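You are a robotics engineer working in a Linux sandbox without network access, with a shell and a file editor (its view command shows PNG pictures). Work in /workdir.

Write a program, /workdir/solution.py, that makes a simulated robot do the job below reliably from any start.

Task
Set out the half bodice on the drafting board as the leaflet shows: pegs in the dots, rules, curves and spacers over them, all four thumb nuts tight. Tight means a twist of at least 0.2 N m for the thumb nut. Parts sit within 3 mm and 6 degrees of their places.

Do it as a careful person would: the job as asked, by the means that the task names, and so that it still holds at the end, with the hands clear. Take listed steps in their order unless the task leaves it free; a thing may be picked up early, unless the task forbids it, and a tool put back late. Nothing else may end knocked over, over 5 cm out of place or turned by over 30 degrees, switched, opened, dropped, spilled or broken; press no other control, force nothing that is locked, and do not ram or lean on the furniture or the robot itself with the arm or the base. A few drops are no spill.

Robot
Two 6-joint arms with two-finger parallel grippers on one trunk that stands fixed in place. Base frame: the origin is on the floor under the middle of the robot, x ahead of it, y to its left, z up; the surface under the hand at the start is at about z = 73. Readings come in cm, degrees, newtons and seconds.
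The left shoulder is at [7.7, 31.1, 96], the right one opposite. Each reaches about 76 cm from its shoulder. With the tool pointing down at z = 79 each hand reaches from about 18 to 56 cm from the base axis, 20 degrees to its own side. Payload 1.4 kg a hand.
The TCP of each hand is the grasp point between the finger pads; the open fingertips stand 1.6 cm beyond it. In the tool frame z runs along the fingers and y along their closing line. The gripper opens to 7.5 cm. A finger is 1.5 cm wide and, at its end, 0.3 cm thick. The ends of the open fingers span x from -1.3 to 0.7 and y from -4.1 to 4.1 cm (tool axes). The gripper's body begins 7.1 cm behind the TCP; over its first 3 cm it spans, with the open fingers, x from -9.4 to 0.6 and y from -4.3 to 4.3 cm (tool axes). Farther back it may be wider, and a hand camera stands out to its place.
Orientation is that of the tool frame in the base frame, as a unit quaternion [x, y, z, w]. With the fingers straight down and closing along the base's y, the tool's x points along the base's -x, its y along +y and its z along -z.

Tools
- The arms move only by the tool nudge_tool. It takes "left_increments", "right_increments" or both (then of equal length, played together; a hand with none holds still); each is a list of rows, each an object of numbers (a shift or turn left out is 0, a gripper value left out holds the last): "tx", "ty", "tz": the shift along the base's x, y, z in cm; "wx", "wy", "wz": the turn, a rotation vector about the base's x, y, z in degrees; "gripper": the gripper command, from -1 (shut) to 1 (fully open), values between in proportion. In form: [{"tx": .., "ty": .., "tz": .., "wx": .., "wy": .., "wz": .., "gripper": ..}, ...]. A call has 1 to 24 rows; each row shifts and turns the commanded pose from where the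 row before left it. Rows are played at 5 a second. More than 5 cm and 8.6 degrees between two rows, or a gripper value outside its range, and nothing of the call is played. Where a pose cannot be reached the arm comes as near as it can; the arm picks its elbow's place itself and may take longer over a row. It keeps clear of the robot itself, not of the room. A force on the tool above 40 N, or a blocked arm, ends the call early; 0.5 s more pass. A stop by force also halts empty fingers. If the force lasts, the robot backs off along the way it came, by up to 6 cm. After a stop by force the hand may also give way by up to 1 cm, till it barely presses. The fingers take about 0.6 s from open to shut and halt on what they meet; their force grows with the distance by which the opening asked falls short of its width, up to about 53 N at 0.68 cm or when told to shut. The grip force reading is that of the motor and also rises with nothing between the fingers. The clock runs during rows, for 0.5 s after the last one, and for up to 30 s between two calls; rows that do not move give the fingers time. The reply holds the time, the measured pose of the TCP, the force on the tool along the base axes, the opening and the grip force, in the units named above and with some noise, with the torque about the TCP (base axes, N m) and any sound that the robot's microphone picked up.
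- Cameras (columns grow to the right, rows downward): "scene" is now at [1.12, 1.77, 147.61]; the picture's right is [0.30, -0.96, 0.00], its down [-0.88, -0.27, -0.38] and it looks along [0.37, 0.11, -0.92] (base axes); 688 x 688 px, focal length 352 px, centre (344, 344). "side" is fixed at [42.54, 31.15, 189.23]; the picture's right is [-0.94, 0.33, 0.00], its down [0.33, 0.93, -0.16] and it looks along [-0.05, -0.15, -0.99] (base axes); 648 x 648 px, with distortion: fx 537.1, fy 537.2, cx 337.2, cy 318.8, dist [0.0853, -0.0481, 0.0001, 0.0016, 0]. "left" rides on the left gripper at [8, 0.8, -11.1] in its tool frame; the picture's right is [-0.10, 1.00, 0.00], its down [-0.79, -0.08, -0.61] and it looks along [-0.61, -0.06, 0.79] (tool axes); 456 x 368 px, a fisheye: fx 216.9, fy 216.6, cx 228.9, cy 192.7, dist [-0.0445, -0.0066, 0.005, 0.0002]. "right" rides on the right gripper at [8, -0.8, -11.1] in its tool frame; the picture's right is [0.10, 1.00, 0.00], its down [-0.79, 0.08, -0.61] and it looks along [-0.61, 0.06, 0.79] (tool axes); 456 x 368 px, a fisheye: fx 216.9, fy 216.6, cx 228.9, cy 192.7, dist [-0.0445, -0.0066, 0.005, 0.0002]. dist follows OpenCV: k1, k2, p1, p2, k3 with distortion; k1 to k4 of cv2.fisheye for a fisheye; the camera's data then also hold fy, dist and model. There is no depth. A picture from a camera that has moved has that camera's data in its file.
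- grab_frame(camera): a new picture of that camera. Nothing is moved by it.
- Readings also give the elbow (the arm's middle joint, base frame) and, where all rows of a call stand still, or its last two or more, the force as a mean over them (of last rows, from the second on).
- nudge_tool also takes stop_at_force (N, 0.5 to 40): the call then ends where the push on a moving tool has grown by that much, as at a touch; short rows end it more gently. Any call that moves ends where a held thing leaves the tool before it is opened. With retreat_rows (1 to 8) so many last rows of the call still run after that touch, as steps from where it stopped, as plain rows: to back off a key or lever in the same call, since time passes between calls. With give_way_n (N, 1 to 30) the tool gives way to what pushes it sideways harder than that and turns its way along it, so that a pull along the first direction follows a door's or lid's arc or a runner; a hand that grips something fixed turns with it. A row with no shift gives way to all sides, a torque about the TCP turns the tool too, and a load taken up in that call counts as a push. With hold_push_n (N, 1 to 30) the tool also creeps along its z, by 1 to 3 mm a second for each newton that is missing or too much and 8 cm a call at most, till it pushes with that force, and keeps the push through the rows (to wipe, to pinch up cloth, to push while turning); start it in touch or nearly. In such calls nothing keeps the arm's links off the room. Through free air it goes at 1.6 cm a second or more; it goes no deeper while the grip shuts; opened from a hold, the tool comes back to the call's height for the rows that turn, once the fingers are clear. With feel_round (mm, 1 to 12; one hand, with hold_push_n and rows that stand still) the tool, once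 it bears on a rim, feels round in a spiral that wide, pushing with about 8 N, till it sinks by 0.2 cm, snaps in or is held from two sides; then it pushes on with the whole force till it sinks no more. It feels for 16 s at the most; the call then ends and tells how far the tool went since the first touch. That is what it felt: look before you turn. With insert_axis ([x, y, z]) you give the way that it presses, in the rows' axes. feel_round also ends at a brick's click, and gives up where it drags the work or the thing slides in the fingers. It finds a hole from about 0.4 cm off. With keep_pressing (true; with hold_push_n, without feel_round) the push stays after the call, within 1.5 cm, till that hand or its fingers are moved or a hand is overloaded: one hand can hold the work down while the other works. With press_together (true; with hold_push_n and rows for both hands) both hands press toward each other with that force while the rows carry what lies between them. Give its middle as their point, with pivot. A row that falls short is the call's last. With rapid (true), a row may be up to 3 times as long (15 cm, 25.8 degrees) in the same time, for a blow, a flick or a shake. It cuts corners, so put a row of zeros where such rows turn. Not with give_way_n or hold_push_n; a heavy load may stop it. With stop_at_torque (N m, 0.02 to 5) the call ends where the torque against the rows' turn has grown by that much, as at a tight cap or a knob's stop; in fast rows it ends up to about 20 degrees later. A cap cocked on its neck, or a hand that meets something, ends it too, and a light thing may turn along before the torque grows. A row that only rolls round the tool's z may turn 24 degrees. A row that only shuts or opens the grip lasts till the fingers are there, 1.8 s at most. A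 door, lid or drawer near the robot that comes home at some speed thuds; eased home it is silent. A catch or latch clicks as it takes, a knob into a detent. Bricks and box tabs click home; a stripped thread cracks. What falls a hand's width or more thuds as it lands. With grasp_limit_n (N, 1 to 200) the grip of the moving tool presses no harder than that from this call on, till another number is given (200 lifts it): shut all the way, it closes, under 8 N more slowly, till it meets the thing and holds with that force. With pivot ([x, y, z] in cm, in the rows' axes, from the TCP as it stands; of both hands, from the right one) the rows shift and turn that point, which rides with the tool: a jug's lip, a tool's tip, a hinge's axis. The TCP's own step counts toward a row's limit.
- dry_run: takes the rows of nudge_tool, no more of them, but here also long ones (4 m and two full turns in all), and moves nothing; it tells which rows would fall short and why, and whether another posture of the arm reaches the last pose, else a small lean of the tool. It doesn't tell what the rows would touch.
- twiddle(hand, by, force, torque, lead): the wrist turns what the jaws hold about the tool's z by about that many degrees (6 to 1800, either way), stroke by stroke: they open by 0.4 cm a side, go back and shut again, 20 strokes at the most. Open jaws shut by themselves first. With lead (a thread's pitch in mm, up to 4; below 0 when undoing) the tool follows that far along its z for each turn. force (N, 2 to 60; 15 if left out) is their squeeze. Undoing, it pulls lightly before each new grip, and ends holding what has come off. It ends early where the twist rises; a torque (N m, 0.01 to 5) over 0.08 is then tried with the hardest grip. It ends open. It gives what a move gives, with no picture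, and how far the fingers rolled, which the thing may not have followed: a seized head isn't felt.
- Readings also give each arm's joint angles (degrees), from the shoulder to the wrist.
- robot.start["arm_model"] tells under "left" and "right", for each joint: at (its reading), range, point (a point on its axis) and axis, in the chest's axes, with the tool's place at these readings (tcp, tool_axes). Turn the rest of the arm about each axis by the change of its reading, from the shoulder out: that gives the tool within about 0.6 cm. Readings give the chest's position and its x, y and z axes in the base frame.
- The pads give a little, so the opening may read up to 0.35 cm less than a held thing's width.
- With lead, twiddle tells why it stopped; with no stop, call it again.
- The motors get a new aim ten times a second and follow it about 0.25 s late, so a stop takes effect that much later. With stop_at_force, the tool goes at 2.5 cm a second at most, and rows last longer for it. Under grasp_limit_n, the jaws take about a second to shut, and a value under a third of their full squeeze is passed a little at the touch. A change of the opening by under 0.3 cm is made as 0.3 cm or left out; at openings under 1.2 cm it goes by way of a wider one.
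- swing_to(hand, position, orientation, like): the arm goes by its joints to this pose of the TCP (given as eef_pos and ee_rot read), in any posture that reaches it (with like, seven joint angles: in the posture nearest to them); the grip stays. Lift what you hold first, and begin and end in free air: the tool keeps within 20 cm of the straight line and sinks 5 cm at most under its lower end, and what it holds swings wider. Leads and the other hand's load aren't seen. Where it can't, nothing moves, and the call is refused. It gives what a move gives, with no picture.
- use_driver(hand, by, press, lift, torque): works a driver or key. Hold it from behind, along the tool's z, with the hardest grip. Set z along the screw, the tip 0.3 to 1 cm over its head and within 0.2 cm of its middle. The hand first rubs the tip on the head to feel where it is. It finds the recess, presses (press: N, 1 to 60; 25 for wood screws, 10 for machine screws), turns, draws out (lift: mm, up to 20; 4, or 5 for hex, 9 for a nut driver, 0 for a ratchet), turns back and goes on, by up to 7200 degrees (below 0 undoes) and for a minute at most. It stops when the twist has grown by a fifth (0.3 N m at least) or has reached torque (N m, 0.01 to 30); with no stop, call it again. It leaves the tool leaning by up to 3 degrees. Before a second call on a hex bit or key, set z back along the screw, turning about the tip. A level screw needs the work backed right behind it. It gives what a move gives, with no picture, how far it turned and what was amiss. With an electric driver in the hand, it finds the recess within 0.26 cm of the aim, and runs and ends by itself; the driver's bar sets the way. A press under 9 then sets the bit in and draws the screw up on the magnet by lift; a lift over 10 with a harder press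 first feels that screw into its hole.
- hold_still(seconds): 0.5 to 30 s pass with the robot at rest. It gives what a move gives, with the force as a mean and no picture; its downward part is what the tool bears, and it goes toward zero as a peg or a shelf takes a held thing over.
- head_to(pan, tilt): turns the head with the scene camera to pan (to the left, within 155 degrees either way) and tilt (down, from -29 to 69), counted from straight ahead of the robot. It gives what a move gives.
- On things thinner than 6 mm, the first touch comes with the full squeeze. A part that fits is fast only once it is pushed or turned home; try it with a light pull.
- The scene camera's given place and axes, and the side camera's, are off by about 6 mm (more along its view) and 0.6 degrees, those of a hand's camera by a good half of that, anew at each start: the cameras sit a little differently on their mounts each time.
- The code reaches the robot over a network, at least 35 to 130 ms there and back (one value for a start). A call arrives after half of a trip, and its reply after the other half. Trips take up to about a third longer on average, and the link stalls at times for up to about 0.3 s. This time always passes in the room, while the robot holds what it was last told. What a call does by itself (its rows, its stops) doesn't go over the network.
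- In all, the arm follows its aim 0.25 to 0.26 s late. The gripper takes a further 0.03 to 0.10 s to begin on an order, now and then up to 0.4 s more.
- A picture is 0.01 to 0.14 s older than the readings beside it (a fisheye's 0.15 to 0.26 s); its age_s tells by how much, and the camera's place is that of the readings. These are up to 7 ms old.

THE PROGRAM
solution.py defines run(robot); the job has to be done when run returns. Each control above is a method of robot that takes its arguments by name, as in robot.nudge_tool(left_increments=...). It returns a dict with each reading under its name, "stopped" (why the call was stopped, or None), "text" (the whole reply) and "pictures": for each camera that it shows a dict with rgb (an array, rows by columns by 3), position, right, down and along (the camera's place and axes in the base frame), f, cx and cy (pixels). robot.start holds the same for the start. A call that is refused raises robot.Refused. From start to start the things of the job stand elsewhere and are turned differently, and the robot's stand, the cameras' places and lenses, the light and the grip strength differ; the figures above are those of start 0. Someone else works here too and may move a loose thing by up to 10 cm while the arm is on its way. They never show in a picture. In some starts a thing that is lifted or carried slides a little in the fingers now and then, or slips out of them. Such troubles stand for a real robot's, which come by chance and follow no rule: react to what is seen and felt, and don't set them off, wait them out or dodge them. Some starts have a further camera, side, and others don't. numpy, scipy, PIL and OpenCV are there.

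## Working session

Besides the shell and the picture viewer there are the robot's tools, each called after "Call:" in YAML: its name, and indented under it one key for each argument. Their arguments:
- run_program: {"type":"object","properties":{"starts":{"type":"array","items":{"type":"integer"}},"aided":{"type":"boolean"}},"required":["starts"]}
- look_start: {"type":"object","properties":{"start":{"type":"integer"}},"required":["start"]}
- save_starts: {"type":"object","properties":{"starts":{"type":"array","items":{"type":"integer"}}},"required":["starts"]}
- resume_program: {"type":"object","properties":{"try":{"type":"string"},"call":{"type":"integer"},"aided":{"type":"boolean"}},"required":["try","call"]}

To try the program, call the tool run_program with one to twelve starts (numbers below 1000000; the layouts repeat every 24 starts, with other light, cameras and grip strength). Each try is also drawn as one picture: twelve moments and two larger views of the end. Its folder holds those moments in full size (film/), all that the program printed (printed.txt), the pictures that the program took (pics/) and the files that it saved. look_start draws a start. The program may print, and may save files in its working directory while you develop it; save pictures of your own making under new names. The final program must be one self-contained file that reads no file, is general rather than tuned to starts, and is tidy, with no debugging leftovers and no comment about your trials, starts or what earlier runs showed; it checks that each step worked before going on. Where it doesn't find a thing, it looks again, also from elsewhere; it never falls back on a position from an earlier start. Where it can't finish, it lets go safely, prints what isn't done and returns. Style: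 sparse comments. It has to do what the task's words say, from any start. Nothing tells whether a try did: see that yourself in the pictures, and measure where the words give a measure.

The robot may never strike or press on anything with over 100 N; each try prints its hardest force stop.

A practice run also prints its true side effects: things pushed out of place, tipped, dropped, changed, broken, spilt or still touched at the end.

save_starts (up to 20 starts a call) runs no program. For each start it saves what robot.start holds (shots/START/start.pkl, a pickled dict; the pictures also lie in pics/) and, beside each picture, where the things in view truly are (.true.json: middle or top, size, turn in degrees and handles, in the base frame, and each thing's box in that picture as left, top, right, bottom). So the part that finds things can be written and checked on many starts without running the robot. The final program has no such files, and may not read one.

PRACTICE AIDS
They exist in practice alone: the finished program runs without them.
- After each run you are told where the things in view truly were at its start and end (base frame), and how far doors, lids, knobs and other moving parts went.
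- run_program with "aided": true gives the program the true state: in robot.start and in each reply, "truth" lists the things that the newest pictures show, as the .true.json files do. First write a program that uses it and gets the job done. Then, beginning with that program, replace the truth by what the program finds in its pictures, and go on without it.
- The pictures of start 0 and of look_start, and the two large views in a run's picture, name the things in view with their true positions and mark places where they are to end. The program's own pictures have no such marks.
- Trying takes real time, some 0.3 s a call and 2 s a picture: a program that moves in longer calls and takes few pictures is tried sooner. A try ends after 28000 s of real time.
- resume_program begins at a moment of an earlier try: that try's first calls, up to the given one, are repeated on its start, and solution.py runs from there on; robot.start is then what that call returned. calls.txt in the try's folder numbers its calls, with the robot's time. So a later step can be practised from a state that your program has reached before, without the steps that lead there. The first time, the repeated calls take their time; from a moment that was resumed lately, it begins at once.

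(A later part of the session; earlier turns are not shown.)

```bash
cd /workdir && cat src/f_table.py
```

```text
# ---------------------------------------------------------------- what stands where

WORK_AREA = ((14, 82), (-55, 84))
LEAFLET = box(6.0, 22.0) + (5.2, 0, 0)
LEAFLET_TOP = TABLE + 36
CARRY = TOP + 6.0


class Thing:
    def __init__(self, name, shape, pose=None):
        self.name, self.shape, self.pose = name, shape, pose
        self.lifted, self.traced, self.place = False, False, None
        self.turned, self.spared, self.tight = 0.0, 0, False


class Relief:
    """Heights of everything on the table, also widened by some margins."""
    STEP, CORNER, MARGINS = 0.2, np.array([-30.0, -90.0]), (0.2, 0.4, 0.6, 1.2)

    def __init__(self, solids):
        z = np.full((650, 1000), TABLE, np.float32)
        for outline, top in sorted(solids, key=lambda solid: solid[1]):
            cells = np.rint(((outline[:, :2] - self.CORNER) / self.STEP - 0.5)[:, ::-1] * 16).astype(np.int32)
            cv2.fillPoly(z, [cells], float(top), shift=4)
        sizes = [2 * round(m / self.STEP) - 1 for m in self.MARGINS]
        self.maps = [cv2.dilate(z, cv2.getStructuringElement(cv2.MORPH_ELLIPSE, (s, s))) for s in sizes]
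        self.maps.append(cv2.morphologyEx(z, cv2.MORPH_OPEN, np.ones((7, 7))))

    def height(self, X, level=-1):
        """The heights under points; with no level given, pins are left out."""
        cell = ((X[..., :2] - self.CORNER) / self.STEP).astype(int)
        return self.maps[level][cell[..., 0].clip(0, 649), cell[..., 1].clip(0, 999)]

    def depth(self, X, level):
        """How deep the deepest of each set of points lies in something."""
        return (self.height(X, level) - X[..., 2]).max(-1)

    def crowding(self, T, opening):
        """What it costs to have the hand at each of the poses T; infinite where it would touch something."""
        tips, roots = apply(T, finger_points(opening, FINGER[:5])), apply(T, finger_points(opening, FINGER[5:]))
        body = apply(T, BODY)
        hit = (self.depth(tips, 0) > 0.25) | (self.depth(roots, 2) > -0.2) | (self.depth(body, 2) > 0.1)
        tight = 4.0 * (self.depth(tips, 1) > 0.25) + 1.5 * (self.depth(tips, 2) > 0.25)
        tight += 2.0 * (self.depth(roots, 3) > -0.5) + 2.0 * (self.depth(body, 3) > -1.5)
        room = off_plate(np.concatenate([roots, body], -2))
        return np.where(hit | (room < 0.3), np.inf, tight + 4 * np.maximum(1.8 - room, 0) ** 2)


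def hide_thing(picture, shape, T, margin=0.3):
    X = apply(T, shape.core)
    sizes = 1.2 * picture.f[0] * (shape.width / 2 + margin) / norm(X - picture.place[:3, 3], axis=1)
    for uv, size in zip(np.rint(picture.pixel(X)).astype(int), sizes):
        cv2.circle(picture.open, uv.tolist(), int(size) + 2, 0, -1)


def hide_prism(picture, outline, low, high):
    X = resample(outline, 2.0)[0] * (1, 1, 0)
    picture.hide_hull(np.vstack([X + low * UP, X + high * UP]), 1)


def band(X, D, inside, outside):
    """Points just inside an outline, which count for it, and just outside, which count against it."""
    out = np.cross(D, UP)
    return np.vstack([X - inside * out, X + outside * out]), np.repeat([1, -1], len(X)) / len(X)


def find_slabs(picture, shape, area, z, yaws=None):
    """Scores and poses of where such a rule or curve may lie at height z, the best first."""
    X, weights = band(shape.outline, shape.ways, 0.45, 0.7)
    layers = [(np.minimum(picture.patches(shape.hue, picture.span(5, z)) / 0.6, 1) - 0.5, X, weights)]
    if yaws is None:
        yaws = rad(np.arange(0, 180 if shape.reversible or shape.lopsided else 360, 3))
    return [(score, levelled(T, z)) for score, T in picture.search(layers, z + 0.7 * THICK, area, yaws) if score > 0.3]


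def rim_matcher(pictures, shape):
    """A function that gives the same for a nut or spacer near a pose, by its rims alone: its top may gleam like the table."""
    levels = [np.log(p.rgb.max(2) + 20) / 0.3 if shape is SPACER else p.colour(GOLD) / -15 for p in pictures]

    def match(known, radius, step=0.08):
        steps = np.arange(-radius, radius, step)
        offsets, rims = vec(steps[:, None], steps, 0), []

        def rises(X, D):
            n = picture.edge_axes(known, X, D)[2]
            uv = picture.pixel(apply(known, X) + offsets[:, :, None])
            rise = picture.sample(level, uv + 1.3 * n) - picture.sample(level, uv - 1.3 * n)
            return np.clip(rise, -1, 1) * picture.sample(picture.open, uv)

        for picture, level in zip(pictures, levels):
            eye = picture.eye(known)
            rims.append(rises(*shape.silhouette(eye)))
            if shape is SPACER:
                rims.append(np.abs(rises(*shape.hole_rims(eye))))
                if len(shape.wall_top(eye)[0]):
                    rims.append(-rises(*shape.wall_top(eye)))
        score = np.concatenate(rims, 2).mean(2).astype(np.float32)
        return [(score[p], shift(offsets[p]) @ known) for p in summits(score, 21, 0.25)]

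    return match


def disc_spots(picture, shape, area, z):
    """Where something like a nut or spacer stands out from the ground on nearly all sides."""
    step, radius = 0.15, shape.width / 2
    xs, ys = (np.arange(lo - 3, hi + 3, step) for lo, hi in area)
    uv = picture.pixel(vec(xs[:, None], ys, z + 0.6 * shape.height))
    if shape is SPACER:
        image = -np.log(picture.rgb.max(2) + 10) - 0.5 * np.ptp(picture.rgb, axis=2) / (picture.grey + 15)
    else:
        image = picture.patches(GOLD, picture.span(5, z))
    view, seen = cv2.GaussianBlur(picture.sample(image, uv), (0, 0), 1.3), picture.sample(picture.open, uv) > 0
    steps = []
    for way in ring(0, 1, 16)[0][:, :2]:
        inner, outer = (-np.rint(way * r / step).astype(int) for r in (0.62 * radius, radius + 0.75))
        steps.append((np.roll(view, inner, (0, 1)) - np.roll(view, outer, (0, 1))) * np.roll(seen, inner, (0, 1)))
    score = cv2.GaussianBlur(np.sort(np.minimum(steps, 0.7), 0)[2:8].mean(0), (0, 0), 1)[20:-20, 20:-20]
    return [shift((xs[i + 20], ys[j + 20], z)) for i, j in summits(score, 21, 0.1, 50)]


def find_discs(picture, shape, area, z):
    match = rim_matcher([picture], shape)
    return best_first(found for T in disc_spots(picture, shape, area, z) for found in match(T, 0.5)[:1])


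def best_first(scored):
    return sorted(scored, key=lambda item: -item[0])


def square(T, reach):
    return [(c - reach, c + reach) for c in T[:2, 3]]


def find_leaflet(picture, board):
    y = np.arange(-25, 25.1, 0.5)
    weights = np.where(np.abs(y) < 21.3, 1.0, -1.0) / len(y)
    layers = [(picture.contrast(), np.vstack([vec(0.5, y, 0), vec(-0.7, y, 0)]), np.r_[weights, -weights])]
    return picture.search(layers, TABLE, ((board[0, 3] + 19, 78), (-20, 50)), rad(np.arange(-24, 25, 1.5)))[0][1]


def find_rack(picture):
    X, weights = band(*resample(RACK, 0.4), 0.6, 1.3)
    layers = [(np.minimum(picture.colour(WOOD, True) / 0.13, 1) - 0.5, X, weights)]
    score, T = picture.search(layers, RACK_TOP - 0.6, WORK_AREA, rad(np.arange(0, 180, 2)))[0]
    return levelled(T, TABLE) if score > 0.35 else None


def polar(arm, T):
    """A tool pose as reach, heading, height, yaw from that heading, tilt and roll."""
    x, y, z = T[:3, 3] - arm.foot * (1, 1, 0)
    heading = np.arctan2(y, x)
    yaw, pitch, roll = Rotation.from_matrix(T[:3, :3] @ about(1, np.pi)).as_euler("ZYX")
    return np.array([np.hypot(x, y), heading, z, wrap(yaw - heading), -pitch, roll])


def from_polar(arm, c):
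    r, heading, z, yaw, tilt, roll = np.moveaxis(np.asarray(c, float), -1, 0)
    R = about(2, heading + yaw) @ about(1, -tilt) @ about(0, roll) @ about(1, np.pi)
    return pose(R, vec(r * np.cos(heading), r * np.sin(heading), z) + arm.foot * (1, 1, 0))


class Table:
    """The robot's knowledge of the table, and its ways of moving and looking over it."""

    def __init__(self, robot):
        self.robot = robot
        self.arms = [Arm(robot, "left"), Arm(robot, "right")]
        self.board = self.leaflet = self.rack = None
        self.scene_error = np.eye(4)
        self.things = []

    def relief(self, *without):
        solids = []
        if self.board is not None:
            solids += [(apply(self.board, BOARD), TOP), (apply(self.leaflet, LEAFLET), LEAFLET_TOP)]
            solids += [(apply(self.board, PEG.outline + STUDS[s]), TOP + STUD_HEIGHT[s]) for s in STUDS]
        if self.rack is not None:
            solids.append((apply(self.rack, RACK), RACK_TOP))
        for thing in self.things:
            if thing not in without and thing.pose is not None:
                X = apply(thing.pose, thing.shape.hull)
                rim = cv2.convexHull(np.float32(X[:, :2]))[:, 0] if thing.shape.round else X[:len(thing.shape.outline)]
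                solids.append((rim, X[:, 2].max()))
        return Relief(solids)

    def travel(self, arm, T, opening=None):
        """Swing round the arm's foot to T, drawing in or rising where something is in the way."""
        for other in self.arms:
            if other is not arm and not other.parked and not arm.parked is None:
                self.park(other)
        arm.parked = False
        a, b = polar(arm, arm.tool), polar(arm, T)
        relief = self.relief(arm.load and arm.load[0])
        fingers = finger_points(max(arm.opening, opening or 0), FINGER[::2])
        carried = fingers[:1] if arm.load is None else apply(arm.load[1], arm.load[0].shape.hull[::5])
        t = np.linspace(0, 1, 41)[:, None]
        hump = np.minimum(1, 4 * np.minimum(t, 1 - t))
        options = []
        for inward, upward in ((0, 0), (0, 3), (4, 1), (-4, 1), (8, 2), (0, 8), (-8, 4), (14, 4), (8, 10), (20, 8)):
            s = t if inward == upward == 0 else np.clip(1.3 * t - 0.15, 0, 1)
            path = from_polar(arm, a + s * (b - a) + np.sin(hump * np.pi / 2) * (-inward, 0, upward, 0, 0, 0))
            hand, load = apply(path, np.vstack([fingers, BODY])), apply(path, carried)
            faults = np.maximum(-slack(arm.solve(path, 1)), 0) + np.maximum(relief.depth(hand, 3) + 1.0, 0)
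            faults += np.maximum(relief.depth(load, 3) + 1.0, 0)
            faults += np.maximum(1.2 - np.minimum(off_plate(hand), off_plate(load, PLATE_Z[0] - 1.3)), 0)
            options.append((faults[2:-2].sum() + 0.01 * len(options), path))
            if options[-1][0] < 0.2:
                break
        q = arm.solve(min(options, key=lambda option: option[0])[1])
        strides = np.abs(deg(np.diff(q, axis=0))) / (4.5, 4.5, 6, 6, 6, 7)
        s = np.r_[0, np.cumsum(strides.max(1) + 1e-6)]
        at = s[-1] * eased(int(1.4 * s[-1]) + 3)
        if not arm.follow(np.stack([np.interp(at, s, joint) for joint in q.T], 1), opening=opening):
            raise Trouble(f"the {arm.hand} arm was stopped on its way: {arm.reply['stopped']}")

    def park(self, arm):
        arm.parked = None
        self.travel(arm, from_polar(arm, (29, arm.side * rad(85), 97, 0, 0, 0)))
        arm.parked = True

    def park_all(self):
        for arm in self.arms:
            if not arm.parked:
                self.park(arm)

    def scene(self):
        self.park_all()
        picture = Picture(self.robot.grab_frame(camera="scene")["pictures"]["scene"])
        picture.place = picture.place @ self.scene_error
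        u, v = picture.pixel(grid(range(22, 58), range(-35, 65), [TABLE])).astype(int).clip(0, len(picture.grey) - 1).T
        picture.balance(picture.rgb[v, u])
        hide_prism(picture, box(PLATE_X, PLATE_Y), *PLATE_Z)
        return picture

    def hide_known(self, picture, without=None, only_placed=False):
        for thing in self.things:
            if thing is not without and thing.pose is not None and (thing.place is not None or not only_placed):
                hide_thing(picture, thing.shape, thing.pose)

    def see_board(self, picture, wide=False):
        """The board's pose as this hand picture shows it; None if it is not made out."""
        camera = picture.place
        frame = shift(camera[:3, 3] + 14 * camera[:3, 2])
        doubt, reaches = np.r_[[rad(0.3)] * 3, 0.4, 0.4, 0.15], (7, 4, 2, 1.5)
        if wide:
            picture.aim_at_board(self.board)
            doubt, reaches = np.r_[[rad(4)] * 3, 2, 2, 2], (10, 8, 6, 4, 2, 1.5)
        T, share, count = picture.fit_board(self.board, frame, doubt, reaches)
        T, picture.place = camera @ inv(picture.place) @ T, camera
        picture.quality = share, count  #D
        enough = count > 90 and share > 0.6 if wide else count > 6 and share > 0.5
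        return T if enough else None

    def board_in_view(self, arm, T):
        """How much of the board's drawing the hand camera sees from each of the tool poses T."""
        X = apply(inv(T @ arm.mount) @ self.board, LINES[0][::4])
        uv = Picture(self.robot.start["pictures"][arm.hand]).project(X)
        return ((norm(uv - (228, 140), axis=-1) < 170) & (np.abs(uv[..., 1] - 110) < 100) & (norm(X, axis=-1) < 38)).mean(1)

    def viewpoints(self, arm, count):
        """Poses, as unlike as can be, from which the hand camera sees much of the board."""
        n, rng = 6000, np.random.default_rng(0)
        T = from_polar(arm, rng.uniform((22, -1.1, 84, -1.8, -0.25, 0), (60, 1.3, 91, 1.8, 0.65, 0), (n, 6)))
        q, seen, hand = arm.solve(T, 1), self.board_in_view(arm, T), apply(T, BODY)
        free = (slack(q) > 4) & (self.relief().depth(hand + (4, 0, 0), 3) < -6) & (hand[..., 0].min(1) > PLATE_X + 1)
        good = np.flatnonzero(free & (seen >= min(0.5, np.sort(seen[free])[-60])))
        chosen = [good[np.argmax(seen[good] + 0.02 * T[good, 2, 3] - 0.2 * np.abs(q[good, 5]))]]
        spread = q[good] * (1, 2, 1, 2, 2, 1)
        while len(chosen) < count:
            gaps = norm(spread[:, None] - q[chosen] * (1, 2, 1, 2, 2, 1), axis=2).min(1)
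            chosen.append(good[gaps.argmax()])
        return T[chosen]

    def touching_poses(self, arm):
        """Two poses with the fingertips on the bare board and much of its drawing in view."""
        x, y, yaw = grid(np.arange(-16, 20, 3), np.arange(-9, 13, 3), rad(np.arange(0, 360, 20))).T
        T = self.board @ flat(x, y, 0, yaw) @ hand_over(rad(10))
        costs = pose_costs(arm, self.relief(), T, 4.0) - 8 * self.board_in_view(arm, T)
        first = T[costs.argmin()]
        return first, T[(costs + 10 * (norm((T - first)[:, :3, 3], axis=1) < 5)).argmin()]

    def view_board(self, arm, touching=False):
        view = arm.look()
        seen = self.see_board(view, wide=True)
        if seen is None:
            return []
        view.board, view.touching = inv(view.place) @ seen, touching
        view.tips = [(side, view.fingertip(arm.tool, view.opening, side)) for side in (-1, 1) if not touching]
        return [view]

    def calibrate(self, arm, board_doubt):
        views, agree = [], 0
        for k, T in enumerate(self.viewpoints(arm, 18)):
            self.travel(arm, T, opening=(7.5, 2.5)[k % 2])
            arm.hold()
            views += self.view_board(arm)
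            if views:
                board, agree = arm.calibrate(views, self.board, board_doubt)
            if agree >= 10:
                break
        if agree < 6:
            raise Trouble(f"the {arm.hand} hand's camera does not make out the board")
        given, self.board = self.board, board
        for T in self.touching_poses(arm):
            self.travel(arm, lift(6) @ T, opening=2.5)
            arm.line(lift(0.4) @ T)
            touching = abs(arm.touch(TOP)) < 0.55
            views += self.view_board(arm, touching)
            note("touch", touching, lowest_corner(arm.tool, arm.opening) - TOP, lowest_corner(inv(arm.mount @ views[-1].board), arm.opening), views[-1].quality)  #D
            arm.line(lift(6) @ T, rest=0)
        self.board = arm.calibrate(views, given, board_doubt)[0]
        note("calibrated", [lowest_corner(inv(arm.mount @ v.board), v.opening).round(3) for v in views if v.touching], deg(arm.errors[:6]), arm.errors[17:])  #D

    def move_board(self, board):
        self.board = levelled(board, TOP)
        for thing in self.things:
            if thing.place is not None:
                thing.pose = self.board @ thing.place.pose

    def follow_board(self, picture):
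        """Check in a head picture whether the board has been pushed. True if so."""
        everything = picture.open.copy()
        self.hide_known(picture, only_placed=True)
        doubt = (1e-4, 1e-4, 0.03, 0.5, 0.5, 1e-3)
        fits = [picture.fit_board(self.board, self.board, doubt, (4, 3, 2, 1.5))]
        picture.open = everything
        if fits[0][1] < 0.6:
            guess = picture.find_board(yaw_of(self.board) + rad(np.arange(-40, 41, 2)))
            fits += [picture.fit_board(start, start, doubt, (4, 3, 2, 1.5)) for start in (guess, self.board)]
            fits = fits[1:2] if fits[1][2] > 1.3 * fits[2][2] + 10 else fits[:0]
        note("follow", [f[1:] for f in fits], [norm(apply(f[0], BOARD) - apply(self.board, BOARD), axis=1).max() for f in fits])  #D
        moved = bool(fits) and norm(apply(fits[0][0], BOARD) - apply(self.board, BOARD), axis=1).max() > 0.7
        if moved:
            self.move_board(fits[0][0])
        return moved

    def survey(self):
        """Find the board and the leaflet, calibrate both arms and the head camera on the board."""
        picture = self.scene()
        self.board = picture.find_board(rad(np.arange(0, 360, 2)))
        self.leaflet = find_leaflet(picture, self.board)
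        doubt = (1e-4, 1e-4, 0.03, 0.5, 0.5, 1e-3)
        self.board = levelled(picture.fit_board(self.board, self.board, doubt, (4, 3, 2, 1.5))[0], TOP)
        self.calibrate(self.arms[0], 1.0)
        self.calibrate(self.arms[1], 0.02)
        doubt = np.r_[[rad(0.6)] * 3, 0.6, 0.6, 0.9]
        seen = picture.fit_board(self.board, picture.place, doubt, (8, 6, 4, 2, 1.5))[0]
        self.scene_error = inv(picture.place) @ self.board @ inv(seen) @ picture.place
        picture.place = picture.place @ self.scene_error
        self.leaflet = find_leaflet(picture, self.board)
```

```bash
cd /workdir && cat src/g_plan.py
```

```text
# ---------------------------------------------------------------- choosing grips

TILTS = rad([-20, -10, 0, 10, 20, 28, 35, 42, 48, 51, 54])
NUT_HOLD = 0.55
# The leans in which a round thing may be let go, and what each costs.
LANDINGS = {PEG: {0: 0, 180: 0, 90: 10}, SPACER: {0: 0, 180: 0, 20: 1, 160: 1, 40: 4, 140: 4},
            NUT: {0: 0, 10: 1, 20: 4, 90: 10, 100: 13}}


def hand_over(tilt):
    """The tool's pose with the fingertips on the ground and the pads around the origin."""
    R = pointing(0, tilt)
    middle = R @ (np.interp(deg(tilt), (-22, 0, 45), (TIP_BACK, 0, TIP_FRONT)), 0, TIP_Z)
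    lowest = min((R @ (x, 0, TIP_Z))[2] for x in (TIP_FRONT, TIP_BACK))
    return pose(R, (-middle[0], 0, -lowest))


def grips(shape):
    """Tool poses in the part's frame, and what each costs."""
    hands = np.array([hand_over(tilt) for tilt in TILTS])
    costs = (deg(TILTS) / 22) ** 2 + 1.0 * (TILTS < 0) + 0.5 * np.maximum(deg(TILTS) - 48, 0)
    if shape is PEG:
        return np.vstack([lift(RACK_TOP - PEG_IN_RACK) @ hands, lift(TOP - TABLE + 0.2) @ hands]), np.r_[costs, costs + 8]
    if shape.round:
        short = np.array([0.2, 0.4])
        return np.vstack([hands, shift(vec(-short, 0, 0)) @ hands[-1]]), np.r_[costs, costs[-1] + 15 * short]
    off_centre = norm(shape.spine, axis=1)
    bend = np.abs(np.gradient(np.unwrap(shape.headings))) / 0.5
    by_hole = norm(shape.spine[:, None] - shape.holes, axis=2).min(1)
    k = np.flatnonzero((off_centre < 7) & (bend < 0.25) & (by_hole > 0.9))[::2]
    ways = [0] if shape.reversible else [0, np.pi]
    spots = np.concatenate([flat(*shape.spine[k].T, shape.headings[k] + way) for way in ways])
    spot_costs = np.tile((off_centre[k] / 3) ** 2 + 5 * bend[k] + 0.5 * (by_hole[k] < 2), len(ways))
    return (spots[:, None] @ hands).reshape(-1, 4, 4), (spot_costs[:, None] + costs).ravel()


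def turns(shape):
    """The turns that leave the part looking the same."""
    return flat(0, 0, 0, rad(np.arange(0, 360, 10 if shape.round else 180 if shape.reversible else 360)))


def gape(shape):
    return shape.width + (1.6 if shape is PEG else 1.0)


def pose_costs(arm, relief, T, opening):
    """What it costs to come straight down to each of the poses T."""
    shape, T = T.shape[:-2], T.reshape(-1, 4, 4)
    costs = np.full(len(T), np.inf)
    k = np.flatnonzero(slack(arm.solve(T, 0)) > -8)
    if len(k):
        q = arm.solve(T[k], 2)
        high = lift(np.maximum(CARRY + 1.6 - T[k, 2, 3], 2)) @ T[k]
        over = arm.solve(high, 2)
        room, straight = np.minimum(slack(q), slack(over)), np.maximum(56 - deg(np.minimum(q, over)[:, 2]), 0) / 8
        k, q, room, straight = (a[room > 0] for a in (k, q, room, straight))
    if len(k):
        costs[k] = relief.crowding(T[k], opening) + 3 / (1 + room / 3) + straight + 0.3 * q[:, 5] ** 2 + 2 * q[:, 4] ** 2
    return costs.reshape(shape)


def grip_costs(arm, relief, shape, places, G, opening):
    """For each place of the part and each grip: the cost, and the part's pose turned to suit."""
    turned = places[..., None, :, :] @ turns(shape)
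    costs = pose_costs(arm, relief, turned[..., None, :, :] @ G, opening)
    return costs.min(-2), np.take_along_axis(turned, costs.argmin(-2)[..., None, None], -3)


def round_nut(seat, yaw, grip, height=NUT_HOLD):
    """The tool's pose round a nut that stands at that height over its seat."""
    return flat(*seat[:3, 3], yaw) @ lift(height) @ grip


def turning_room(arm, relief, seat, grip):
    """The longest row of yaws, clockwise, through which the hand can turn a nut."""
    x, y = seat[:2, 3] - arm.foot[:2]
    yaws = np.arctan2(y, x) + rad(np.arange(100, -101, -5))
    T = round_nut(seat, yaws, grip)
    free = np.isfinite(relief.crowding(T, gape(NUT))) & (off_plate(apply(T, BODY)) > 1.3)
    free &= np.minimum(slack(arm.solve(T)), slack(arm.solve(lift(2) @ T))) > 4
    return max((row[good] for row, good in zip(*(np.split(a, np.flatnonzero(~free)) for a in (yaws, free)))), key=len)


def put_costs(arm, relief, shape, goal, G):
    """The same for the goal. A rule may lean on its pins so that the hand clears the plate; a nut needs room to turn."""
    if shape is NUT:
        rooms = [turning_room(arm, relief, goal, grip) for grip in G]
        ends = np.array([flat(*goal[:3, 3], yaws[max(len(yaws) // 2 - 6, 0)] if len(yaws) else 0) for yaws in rooms])
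        strokes = np.array([40 / len(yaws) if len(yaws) > 6 else np.inf for yaws in rooms])
        return strokes + (deg(tilt_of(G)) / 8) ** 2 + pose_costs(arm, relief, ends @ G, gape(NUT)), ends
    leans = np.zeros(1) if shape.round else np.array([0, -4, 4, -7, 7])
    first, axis = shape.holes[0], unit(shape.holes[-1] - shape.holes[0])
    goals = goal @ shift(first) @ pose(rot(np.outer(rad(leans), axis))) @ shift(-first)
    costs, ends = grip_costs(arm, relief, shape, goals, G, shape.width + 0.7)
    costs += (leans[:, None] / 4) ** 2 + (deg(tilt_of(G)) / 22) ** 2
    return costs.min(0), ends[costs.argmin(0), np.arange(len(G))]


class Leg:
    """One move of a part: the arm, the tool's pose in the part's frame, the part's pose at both ends.

    It seats the part, lays it down for a new grip ("relay") or drags it with a fingertip to where it can be gripped.
    """

    def __init__(self, kind, cost, arm, grip, start, end):
        self.kind, self.cost, self.arm, self.grip, self.start, self.end = kind, cost, arm, grip, start, end


def resting_places(board, relief, shape, room=0.0):
    """Bare spots of the board where a part can be laid down for a new grip."""
    yaws = [0] if shape.round else rad(np.arange(0, 180 if shape.reversible else 360, 22.5))
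    x, y, yaw = grid(np.arange(-15, 20, 2.5), np.arange(-6, 10, 2.5), yaws).T
    places = board @ flat(x, y, 0, yaw)
    X = apply(places, np.vstack([shape.outline[::2], shape.holes, ring(0, room, 12)[0]]))
    dots = norm(places[:, None, :3, 3] - apply(board, list(DOTS.values())), axis=2).min(1)
    return places[(relief.depth(X, 3) < 0.1) & (dots > shape.round * (room + 1.5))]


def side_costs(arm, relief, shape, T):
    """The costs of tool poses round a thing that lies askew, and how far each has to be raised off the ground."""
    rise = np.maximum(relief.depth(apply(T, finger_points(gape(shape), FINGER[:1])), 0), 0)
    usable = (np.abs(T[..., 2, 1]) < 0.05) & (np.abs(deg(tilt_of(T)) - 5) < 48) & (rise < 0.45)
    costs = np.full(rise.shape, np.inf)
    costs[usable] = pose_costs(arm, relief, (lift(rise) @ T)[usable], gape(shape)) + ((deg(tilt_of(T[usable])) - 5) / 30) ** 2
    return costs, rise


def rightings(arms, relief, board, thing):
    """Ways to turn a round thing about the jaws' closing line and lay it on the board: upright, or on its side for a second turn."""
    shape = thing.shape
    offset, pitch = grid((-1.1, 0, 1.1) if shape is PEG else (0,), rad(np.arange(0, 360, 6))).T
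    hands = lift(offset) @ shift(shape.middle) @ pose(pointing(0, pitch)) @ shift(-PAD[0])
    starts = thing.pose @ turns(shape)
    spots = resting_places(board, relief, shape, 2.0)
    spots = (spots[::len(spots) // 24 + 1, None] @ turns(shape)[::2]).reshape(-1, 4, 4)
    steep = shift(shape.middle) @ pose(pointing(0, rad(-42))) @ shift(-PAD[0])
    for lean, penalty in LANDINGS[shape].items() if len(spots) else ():
        ends = spots @ tipped(shape, rad(lean))
        if penalty >= 10:
            penalty += np.min([side_costs(arm, relief, shape, ends @ steep)[0] for arm in arms] + [0 * ends[:, 0, 0] + 30], 0)
        for arm in arms:
            picks, rise = side_costs(arm, relief, shape, starts[:, None] @ hands)
            for j in np.flatnonzero(np.isfinite(picks).any(0)):
                i = picks[:, j].argmin()
                grip = inv(starts[i]) @ lift(rise[i, j]) @ starts[i] @ hands[j]
                for flip in flat(0, 0, 0, np.array([0, np.pi]) if lean % 180 else [0]):
                    puts, clear = side_costs(arm, relief, shape, ends @ flip @ grip)
                    k = np.argmin(puts + penalty)
                    cost = picks[i, j] + (puts + penalty)[k] + 2 * abs(offset[j]) + 3 * rise[i, j]
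                    yield Leg("relay", cost, arm, grip, starts[i], lift(clear[k]) @ ends[k] @ flip)


def plan(arms, relief, board, thing, goal):
    """The first leg of the cheapest way to bring a thing to goal, directly or by way of the board."""
    shape, tumbled = thing.shape, askew(thing.pose)
    if tumbled and shape.round:
        for legs in (rightings(arms, relief, board, thing), drags(arms, relief, thing)):
            best = min(legs, key=lambda leg: leg.cost, default=None)
            if best is not None and np.isfinite(best.cost):
                return best
        return None
    G, own = grips(shape)
    G = lift(0.15 * tumbled) @ G
    picks = {arm: grip_costs(arm, relief, shape, thing.pose, G, gape(shape)) for arm in arms}
    puts = {arm: put_costs(arm, relief, shape, goal, G) for arm in arms}
    legs = []
    for arm in arms:
        costs = own + picks[arm][0] + puts[arm][0] + 40 * tumbled
        k = costs.argmin()
        legs.append(Leg("seat", costs[k], arm, G[k], picks[arm][1][k], puts[arm][1][k]))
    if shape is not PEG and min(leg.cost for leg in legs) > 8:
        places = resting_places(board, relief, shape)
        onward = np.full(len(places), 60.0)
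        for arm in arms:
            costs = own + puts[arm][0]
            k = promising(costs, G)
            if len(k) and len(places):
                onward = np.minimum(onward, (costs[k] + grip_costs(arm, relief, shape, places, G[k], gape(shape))[0]).min(1))
        keep = np.argsort(onward + 0.1 * norm(places[:, :3, 3] - board[:3, 3], axis=1))[:200]
        for arm in arms:
            costs = own + picks[arm][0]
            k = promising(costs, G)
            if len(k) and len(keep):
                there, ends = grip_costs(arm, relief, shape, places[keep], G[k], gape(shape))
                total = 5 + costs[k] + there + onward[keep, None]
                i, j = np.unravel_index(total.argmin(), total.shape)
                legs.append(Leg("relay", total[i, j], arm, G[k[j]], picks[arm][1][k[j]], ends[i, j]))
    best, ease = min(legs, key=lambda leg: leg.cost), min((own + picks[arm][0]).min() for arm in arms)
    if shape is not PEG and (np.isinf(best.cost) or ease > 9 and shape is not NUT):
        drag = min(drags(arms, relief, thing), key=lambda leg: leg.cost, default=best)
        if drag.cost < ease + 3 or np.isinf(best.cost):
            best, drag.cost = drag, drag.cost + 20
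    return best if np.isfinite(best.cost) else None


def drags(arms, relief, thing):
    """Ways to drag a thing over free ground, with the shut fingers' lowest corner on its top."""
    shape, start = thing.shape, thing.pose
    heights = apply(start, shape.hull)[:, 2]
    top = apply(start, shape.middle if shape.round else shape.spine[norm(shape.spine, axis=1).argmin()] + shape.height * UP)
    level = flat(*top[:2], heights.min(), 0) if shape.round else start
    top[2] = heights.max() if shape.round else top[2]
    ways = np.concatenate([ring(0, length, 16)[0] for length in (3, 6, 9)])
    swept = apply(shift(np.linspace(0.2, 1, 9)[:, None, None] * ways) @ level, shape.outline[::2])
    ways = ways[relief.depth(swept, 1).max(0) < 0.1]
    if not len(ways):
        return
    G, own = grips(shape)
    k = np.argsort(own)[:40]
    onward = np.min([own[k] + grip_costs(arm, relief, shape, shift(ways) @ level, G[k], gape(shape))[0] for arm in arms], (0, 2))
    best = np.argsort(onward + 0.1 * norm(ways, axis=1))[:12]
    ways, onward = ways[best], onward[best]
    yaw, lean, spin = rad(grid(np.arange(-90, 91, 15), (15, 25, 35, 43, 50, 56), np.arange(-75, 76, 25))).T
    for arm in arms:
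        R = pointing(np.arctan2(*(top - arm.foot)[1::-1]) + yaw, lean) @ about(2, spin)
        corners = apply(pose(R), finger_points(0, FINGER[:1]))
        weights = np.exp(-20 * corners[..., 2:])
        T = pose(R, top - (weights * corners).sum(1) / weights.sum(1))
        costs = pose_costs(arm, relief, T, 0) + (deg(lean) / 50) ** 2
        k = np.argsort(costs)[:30]
        on_the_way = pose_costs(arm, relief, shift(np.array([0.3, 0.65, 1])[:, None, None, None] * ways[:, None]) @ T[k], 0)
        total = (costs[k] + on_the_way.mean(0)) / 2 + onward[:, None]
        i, j = np.unravel_index(total.argmin(), total.shape)
        yield Leg("drag", total[i, j], arm, inv(start) @ T[k[j]], start, shift(ways[i]) @ start)


def promising(costs, G):
    """The cheapest few grips, no two of them much alike."""
    chosen = []
    for k in np.argsort(costs)[:np.isfinite(costs).sum()]:
        if len(chosen) < 8 and all(norm(G[k, :3, 3] - G[j, :3, 3]) / 2 + norm(G[k, :3, :3] - G[j, :3, :3]) * 2.5 > 1 for j in chosen):
            chosen.append(k)
    return np.array(chosen, int)
```

```bash
cd /workdir && cat src/h_stock.py
```

```text
# ---------------------------------------------------------------- finding the loose things

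def find_pegs(picture, centre, radius):
    """Likely poses of upright pegs round centre, the best first."""
    side = unit(np.cross(UP, picture.place[:3, 3] - centre))
    shaft = np.outer(np.linspace(1.9, 4.3, 7), UP)
    ends = np.outer((0.2, 0.7, 5.0, 5.4), UP)
    X = np.vstack([shaft - 0.15 * side, shaft + 0.15 * side, shaft - 0.75 * side, shaft + 0.75 * side, ends])
    weights = np.r_[[1 / 14] * 14, [-1 / 18] * 18]
    steps = np.arange(-radius, radius, 0.15)
    places = centre + vec(steps[:, None], steps, 0)
    gold = np.minimum(picture.colour(GOLD, True) / 0.2, 1) * picture.open
    score = (picture.sample(gold, picture.pixel(places[:, :, None] + X)) @ weights).astype(np.float32)
    score = cv2.GaussianBlur(score, (0, 0), 1)
    return [shift(places[p]) for p in summits(score, 17, 0.35)]


def right_way_round(picture, shape, T):
    """Turn a rule end for end if its middle hole shows at the other place."""
    if shape.lopsided:
        spots = apply(T, np.array([1, -1])[:, None, None] * (shape.holes[1] + ring(0, 0.2, 6)[0]) + UP * THICK)
        beside = spots + 0.8 * (T @ flat(0, 0, 0, shape.headings[0]))[:3, 1] * np.array([1, -1] * 3)[:, None]
        level = picture.sample(picture.grey, picture.pixel(spots)) / (picture.sample(picture.grey, picture.pixel(beside)) + 1)
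        here, there = level.mean(1)
        if picture.shows(spots).all() and there < min(here - 0.1, 0.85):
            return T @ flat(0, 0, 0, np.pi)
    return T


def least_share(shape):
    """How much of a thing's outline has to be made out."""
    return {PEG: 0.32, SPACER: 0.32, NUT: 0.42}.get(shape, 0.5)


def fallen_pegs(views, shape, site, relief):
    """Poses of a peg in any attitude: the line on which most lies of what all views show as narrow and gold."""
    step = 0.2
    steps = np.arange(-9, 9, step)
    X = vec(site[0, 3] + steps[:, None, None], site[1, 3] + steps[:, None], np.arange(TABLE - 1, TOP + 6, step))
    gold, seen = [], []
    for view in views:
        image = cv2.morphologyEx(np.minimum(view.colour(GOLD, True) / 0.2, 1), cv2.MORPH_TOPHAT, np.ones((17, 17)))
        sight_line = X[..., None, :] + unit(view.place[:3, 3] - X)[..., None, :] * np.arange(0.6, 3.1, 0.8)[:, None]
        seen.append(view.shows(X) & (relief.height(sight_line) < sight_line[..., 2]).all(-1))
        gold.append(np.where(seen[-1], view.sample(image, view.pixel(X)), 1))
    solid = gaussian_filter(np.min(gold, 0) * np.minimum(np.sum(seen, 0) / 2, 1) ** 2 * (relief.height(X) < X[..., 2]), 1.2)
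    cells = np.transpose(np.unravel_index(np.argsort(-solid, axis=None)[:1500], solid.shape))
    R = np.array([about(2, yaw) @ about(1, lean) for lean in rad(np.arange(0, 91, 9))
                  for yaw in np.linspace(0, 2 * np.pi, 1 + int(40 * np.sin(lean)), endpoint=False)])
    score = 0
    for along in np.linspace(-2, 2, 9) / step:
        at = np.rint(cells[:, None] + along * R[:, :, 2]).astype(int).clip(0, np.array(solid.shape) - 1)
        score = score + solid[at[..., 0], at[..., 1], at[..., 2]] / 9
    i, j = np.unravel_index(score.argmax(), score.shape)
    note("hull", score.max(), X[tuple(cells[i])], R[j][:, 2])  #D
    return [[pose(R[j], X[tuple(cells[i])]) @ shift(-shape.middle)]] if score.max() > 0.2 else []


def fallen_discs(views, shape, site, relief):
    """For each spot that looks like a nut or spacer, its likeliest attitudes."""
    spots = []
    for view in views:
        for T in disc_spots(view, shape, square(site, 11), TABLE + 1)[:4]:
            eye = view.place[:3, 3]
            ray = eye + np.outer(np.arange(8, 50, 0.1), unit(T[:3, 3] + 0.6 * shape.height * UP - eye))
            spot = ray[np.argmax(ray[:, 2] < relief.height(ray) + 0.8)]
            spot[2] = relief.height(spot)
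            if all(norm(spot - other) > 0.8 for other in spots):
                spots.append(spot)
    leans = rad([0, 180] + [30, 60, 90, 120, 150] if shape is NUT else [0, 30, 60, 90])
    attitudes = [flat(0, 0, 0, yaw) @ tipped(shape, lean) for lean in leans
                 for yaw in rad(np.arange(0, 360, 30 if np.sin(lean) > 0.1 else 360))]
    match = rim_matcher(views, shape)
    matches = [best_first(found for A in attitudes for found in match(shift(spot) @ A, 0.8, 0.13)[:1]) for spot in spots]
    note("discs", [(np.array(spot), [(round(float(s), 2), int(deg(lean_of(T)))) for s, T in found[:3]]) for spot, found in zip(spots, matches)])  #D
    return [[T for k, (_, T) in enumerate(found) if k < 4 or np.sin(lean_of(T)) < 0.1] for found in matches if found]


def fallen_slabs(views, shape, site, relief):
    return [[T for view in views for z in (TABLE, TABLE + 1.4, TOP + 0.6)
             for _, T in find_slabs(view, shape, square(site, 11), z)[:1]]]


def come_to_rest(shape, T, relief):
    """A measured pose, made level and set on the ground if it is nearly so. A round thing's y is made level."""
    middle, axis = apply(T, shape.middle), T[:3, 2] * (1 if shape is NUT else np.sign(T[2, 2]))
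    lean = np.arccos(axis[2].clip(-1, 1))
    if shape.round:
        lean = np.pi * round(lean / np.pi) if np.sin(lean) < 0.2 else lean
        T = pose(about(2, np.arctan2(axis[1], axis[0])) @ about(1, lean), middle) @ shift(-shape.middle)
    X = apply(T, shape.outline)
    grounds = np.r_[relief.height(X), relief.height(X) - 1.4] if shape is PEG else relief.height(X)
    ground = grounds[np.abs(grounds - T[2, 3]).argmin()]
    level = lean == 0 if shape.round else np.abs(X[:, 2] - ground).max() < 0.25
    return levelled(T, ground) if level else T


def find_fallen(views, shape, site, relief):
    """Poses of such things round site, however they lie, from several views."""
    finder = fallen_pegs if shape is PEG else fallen_discs if shape.round else fallen_slabs
    doubt = (0.15, 0.15, 0.15, 0.3, 0.3, 0.5 if shape is PEG else 0.05) if shape.round else (0.2, 0.2, 0.1, 1.5, 1.5, 1.5)
    reaches = (4, 2.5, 1.5) if shape.round else (14, 10, 6, 4, 2.5, 1.5)
    found = []
    for guesses in finder(views, shape, site, relief):
        fits = [fit_part(views, shape, T, shift(apply(T, shape.middle)), doubt, reaches) for T in guesses]
        note("fits", [(round(float(share), 2), count, int(deg(lean_of(T)))) for T, share, count in fits])  #D
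        fits = [(count * (1 + 0.15 * (lean_of(T) < 0.2)), T) for T, share, count in fits if share > least_share(shape) and count > 25]
        found += best_first(fits)[:1]
    poses = []
    for _, T in best_first(found):
        if all(norm(apply(T, shape.middle) - apply(other, shape.middle)) > 0.8 * shape.width for other in poses):
            poses.append(come_to_rest(shape, T, relief))
    return poses


class Stock(Table):
    def __init__(self, robot):
        super().__init__(robot)
        self.things = [Thing(name, shape) for name, (shape, _) in PARTS.items()]
        for name, shape, count in (("peg", PEG, 5), ("nut", NUT, 4), ("spacer", SPACER, 3)):
            self.things += [Thing(name, shape) for _ in range(count)]
        self.letdowns, self.mishaps = [], []

    def loose(self, shape):
        return [thing for thing in self.things if thing.shape is shape and thing.place is None]

    def doubts(self, shape, T):
        """How often such a thing was looked for at T in vain."""
        return sum(sought is shape and apart(T, spot) < 1.5 for sought, spot in self.letdowns)

    def on_board(self, T):
        return (np.abs((inv(self.board) @ T)[:2, 3]) < BOARD[2, :2]).all()

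    def spot_lying(self, picture, shape):
        """Poses of such things on the table or on the board, the likeliest first."""
        everything = picture.open.copy()
        hide_prism(picture, apply(self.board, BOARD), TOP - 0.5, TOP)
        find = find_discs if shape.round else find_slabs
        found = find(picture, shape, WORK_AREA, TABLE)
        picture.open = everything - picture.open
        found += [(score, T) for score, T in find(picture, shape, WORK_AREA, TOP) if self.on_board(T)
                  and norm(apply(self.board, list(PINS.values()))[:, :2] - T[:2, 3], axis=1).min() > 1.2]
        picture.open = everything
        found = [(score - 0.1 * self.doubts(shape, T), T) for score, T in found]
        return [T for score, T in best_first(found) if score > (0.7 if shape is NUT else 0.45)]

    def locate(self, picture, things):
        shape = things[0].shape
        for thing in things:
            thing.pose = None
        for thing, T in zip(things, self.spot_lying(picture, shape)):
            T = fit_part([picture], shape, T, T, (1e-4, 1e-4, 0.03, 0.3, 0.3, 1e-3), (2, 1.5))[0]
            thing.pose = right_way_round(picture, shape, T)
            hide_thing(picture, shape, T, -0.1)

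    def take_stock(self):
        """Find all that is not yet in its place, with the head camera."""
        picture = self.scene()
        self.follow_board(picture)
        hide_prism(picture, apply(self.leaflet, LEAFLET), TABLE, LEAFLET_TOP)
        for thing in self.things:
            if thing.place is not None or thing.traced:
                hide_thing(picture, thing.shape, thing.pose)
        for shape in [shape for shape, _ in PARTS.values()] + [PEG, NUT, SPACER]:
            things = [thing for thing in self.loose(shape) if not thing.traced]
            if shape is PEG:
                self.spot_rack(picture)
            elif things:
                self.locate(picture, things)
        note("stock", [(t.name, None if t.pose is None else t.pose[:3, 3]) for t in self.things if t.place is None])  #D

    def spot_rack(self, picture):
        rack = find_rack(picture)
        if rack is None:
            return
        if self.rack is not None and rack[:3, 0] @ self.rack[:3, 0] < 0:
            rack = rack @ flat(0, 0, 0, np.pi)
        for k, peg in enumerate(thing for thing in self.things if thing.shape is PEG):
            if not peg.lifted:
                peg.pose = shift(apply(rack, (4.0 * k - 8, 0, PEG_IN_RACK - TABLE)))
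        self.rack = rack
        hide_prism(picture, apply(rack, RACK * (1, 0.8, 1)), TABLE + 1, RACK_TOP + (1.5 if self.loose(PEG) else 0))

    def nudge_rack(self, step, measured):
        self.rack = step @ self.rack
        for peg in self.loose(PEG):
            if peg is not measured and not peg.lifted and peg.pose is not None:
                peg.pose = step @ peg.pose

    def lose(self, thing, T):
        """Note that a thing may lie anywhere near T now, and in any attitude."""
        thing.pose, thing.place, thing.traced = None, None, False
        self.mishaps.append((thing.shape, T))

    def views_of(self, site):
        """Up to three hand pictures of a place, from different sides."""
        yaw, tilt, far = grid(rad(np.arange(0, 360, 15)), rad((-15, 0, 15, 28, 40)), (21, 27)).T
        past_fingers = unit(vec(-1, 0, 4))
        T = flat(*site[:2, 3], TOP, yaw) @ pose(pointing(0, tilt)) @ shift(-LENS - np.outer(far, past_fingers))
        sides, relief, tours = move(T[:, :3, :3], past_fingers), self.relief(), []
        for arm in self.arms:
            costs, total, chosen = pose_costs(arm, relief, T, 7.5) + (tilt / 0.4) ** 2 + far / 3, arm.parked, []
            while len(chosen) < 3 and np.isfinite(costs).any():
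                chosen.append(costs.argmin())
                total += costs.min() - 100
                gaps = norm(sides - sides[chosen[-1]], axis=1)
                costs = costs + np.where(gaps < 0.15, np.inf, 60 * np.maximum(0.6 - gaps, 0) ** 2)
            tours.append((total, arm, T[chosen]))
        _, arm, tour = min(tours, key=lambda tour: tour[0])
        views = []
        for T in tour:
            self.travel(arm, T, 7.5)
            arm.hold()
            views.append(arm.look())
            hide_prism(views[-1], apply(self.leaflet, LEAFLET), TABLE, TABLE + 18)
        return views

    def look_round(self, shape, site):
        """Look closely for such things near site. Tells whether one was found that had been missing."""
        missing = [thing for thing in self.loose(shape) if thing.pose is None]
        views = self.views_of(site) if missing or shape is not PEG else []
        if views and shape is PEG and not missing[0].lifted:
            self.spot_rack(views[0])
        elif len(views) > 1:
            for thing in self.things:
                if thing.shape is shape and thing.pose is not None and (shape is PEG or thing.place is not None):
                    for view in views:
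                        hide_thing(view, shape, thing.pose, 0)
            for view in views: note("round", view, None, None)  #D
            checkpoint(self); NOTES.append(("site", CLOCK["calls"], site, None, self.loose(shape)[0].name, None))  #D
            for T in find_fallen(views, shape, site, self.relief(*self.loose(shape))):
                self.assign(shape, right_way_round(views[0], shape, T))
        return any(thing.pose is not None for thing in missing)

    def assign(self, shape, T):
        """Take T for the thing that was thought to be there, else for a missing one, else for the least certain."""
        def rank(thing):
            if thing.pose is None:
                return 1
            return 0 if apart(thing.pose, T) < 2 else 9 + 9 * thing.traced - self.doubts(shape, thing.pose)

        thing = min(self.loose(shape)[::-1], key=rank)
        thing.pose, thing.traced = T, True
        note("FOUND", thing.name, apply(T, shape.middle), T[2, 3], "lean", deg(lean_of(T)), "yaw", deg(yaw_of(T))); truth_note(thing.name)  #D

    def hunt(self, shape):
        """Go over the table with the hand cameras for a thing that the head camera does not show."""
        lost = min(self.loose(shape), key=lambda thing: thing.pose is not None)
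        last = self.board if lost.pose is None else lost.pose
        lost.pose, lost.traced = None, False
        sites = flat(*grid((28, 45, 62), range(-45, 82, 17)).T, TABLE, 0)
        if not any(self.look_round(shape, site) for site in sorted([last, *sites], key=lambda T: apart(T, last))):
            self.letdowns = []

    def sight(self, arm, thing, search):
        """Measure a loose thing with the hand camera. Someone may have moved it, a rule even along itself."""
        picture, shape, known = arm.look(), thing.shape, thing.pose
        if not thing.traced:
            self.hide_known(picture, only_placed=True)
        z, guesses = known[2, 3], []
        doubt = (rad(0.2), rad(0.2), 1e-4 if shape.round else 0.04, 0.4, 0.4, {NUT: 0.2, SPACER: 0.1}.get(shape, 0.03))
        floor = z + (1.5 if shape is PEG else -0.1)
        if askew(known):
            doubt, floor = (rad(0.5), rad(0.5), rad(2), 0.3, 0.3, 0.03), 0
        elif not shape.round:
            guesses = [T for _, T in find_slabs(picture, shape, square(known, 11), z, yaw_of(known) + rad(np.arange(-30, 31, 3)))[:3]]
        elif search and shape is PEG:
            guesses = find_pegs(picture, known[:3, 3], 3)
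        elif shape is SPACER:
            guesses = [T for _, T in rim_matcher([picture], shape)(known, 3)[:3]]
        elif search:
            guesses = [T for _, T in find_discs(picture, shape, square(known, 4), z)[:3]]
        others, fits = [other.pose for other in self.loose(shape) if other.pose is not None], []
        for guess in sorted(guesses, key=lambda T: apart(T, known))[:3] + [known]:
            if all(apart(guess, other) >= apart(guess, known) for other in others):
                frame = flat(*apply(guess, shape.middle), yaw_of(guess))
                T, share, count = fit_part([picture], shape, guess, frame, doubt, (6, 4, 2.5, 1.5), floor)
                note("sight", picture, thing, T, share, count, "moved", (T[:2, 3] - known[:2, 3]) * 10, deg(wrap(yaw_of(T) - yaw_of(known))))  #D
                if share > least_share(shape) and count >= 7:
                    fits.append((count * (1.25 - 0.25 / share) + 4 * (apart(T, known) < 0.7), T))
                    if shape.round:
                        break
        if not fits:
            self.letdowns.append((shape, known))
            self.lose(thing, known)
            raise Trouble(f"the {thing.name} is not where it was")
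        T = best_first(fits)[0][1]
        thing.pose = right_way_round(picture, shape, T if askew(known) else levelled(T, z))
        if shape is PEG and search and not thing.lifted:
            self.nudge_rack(shift((thing.pose - known)[:3, 3]), thing)
```

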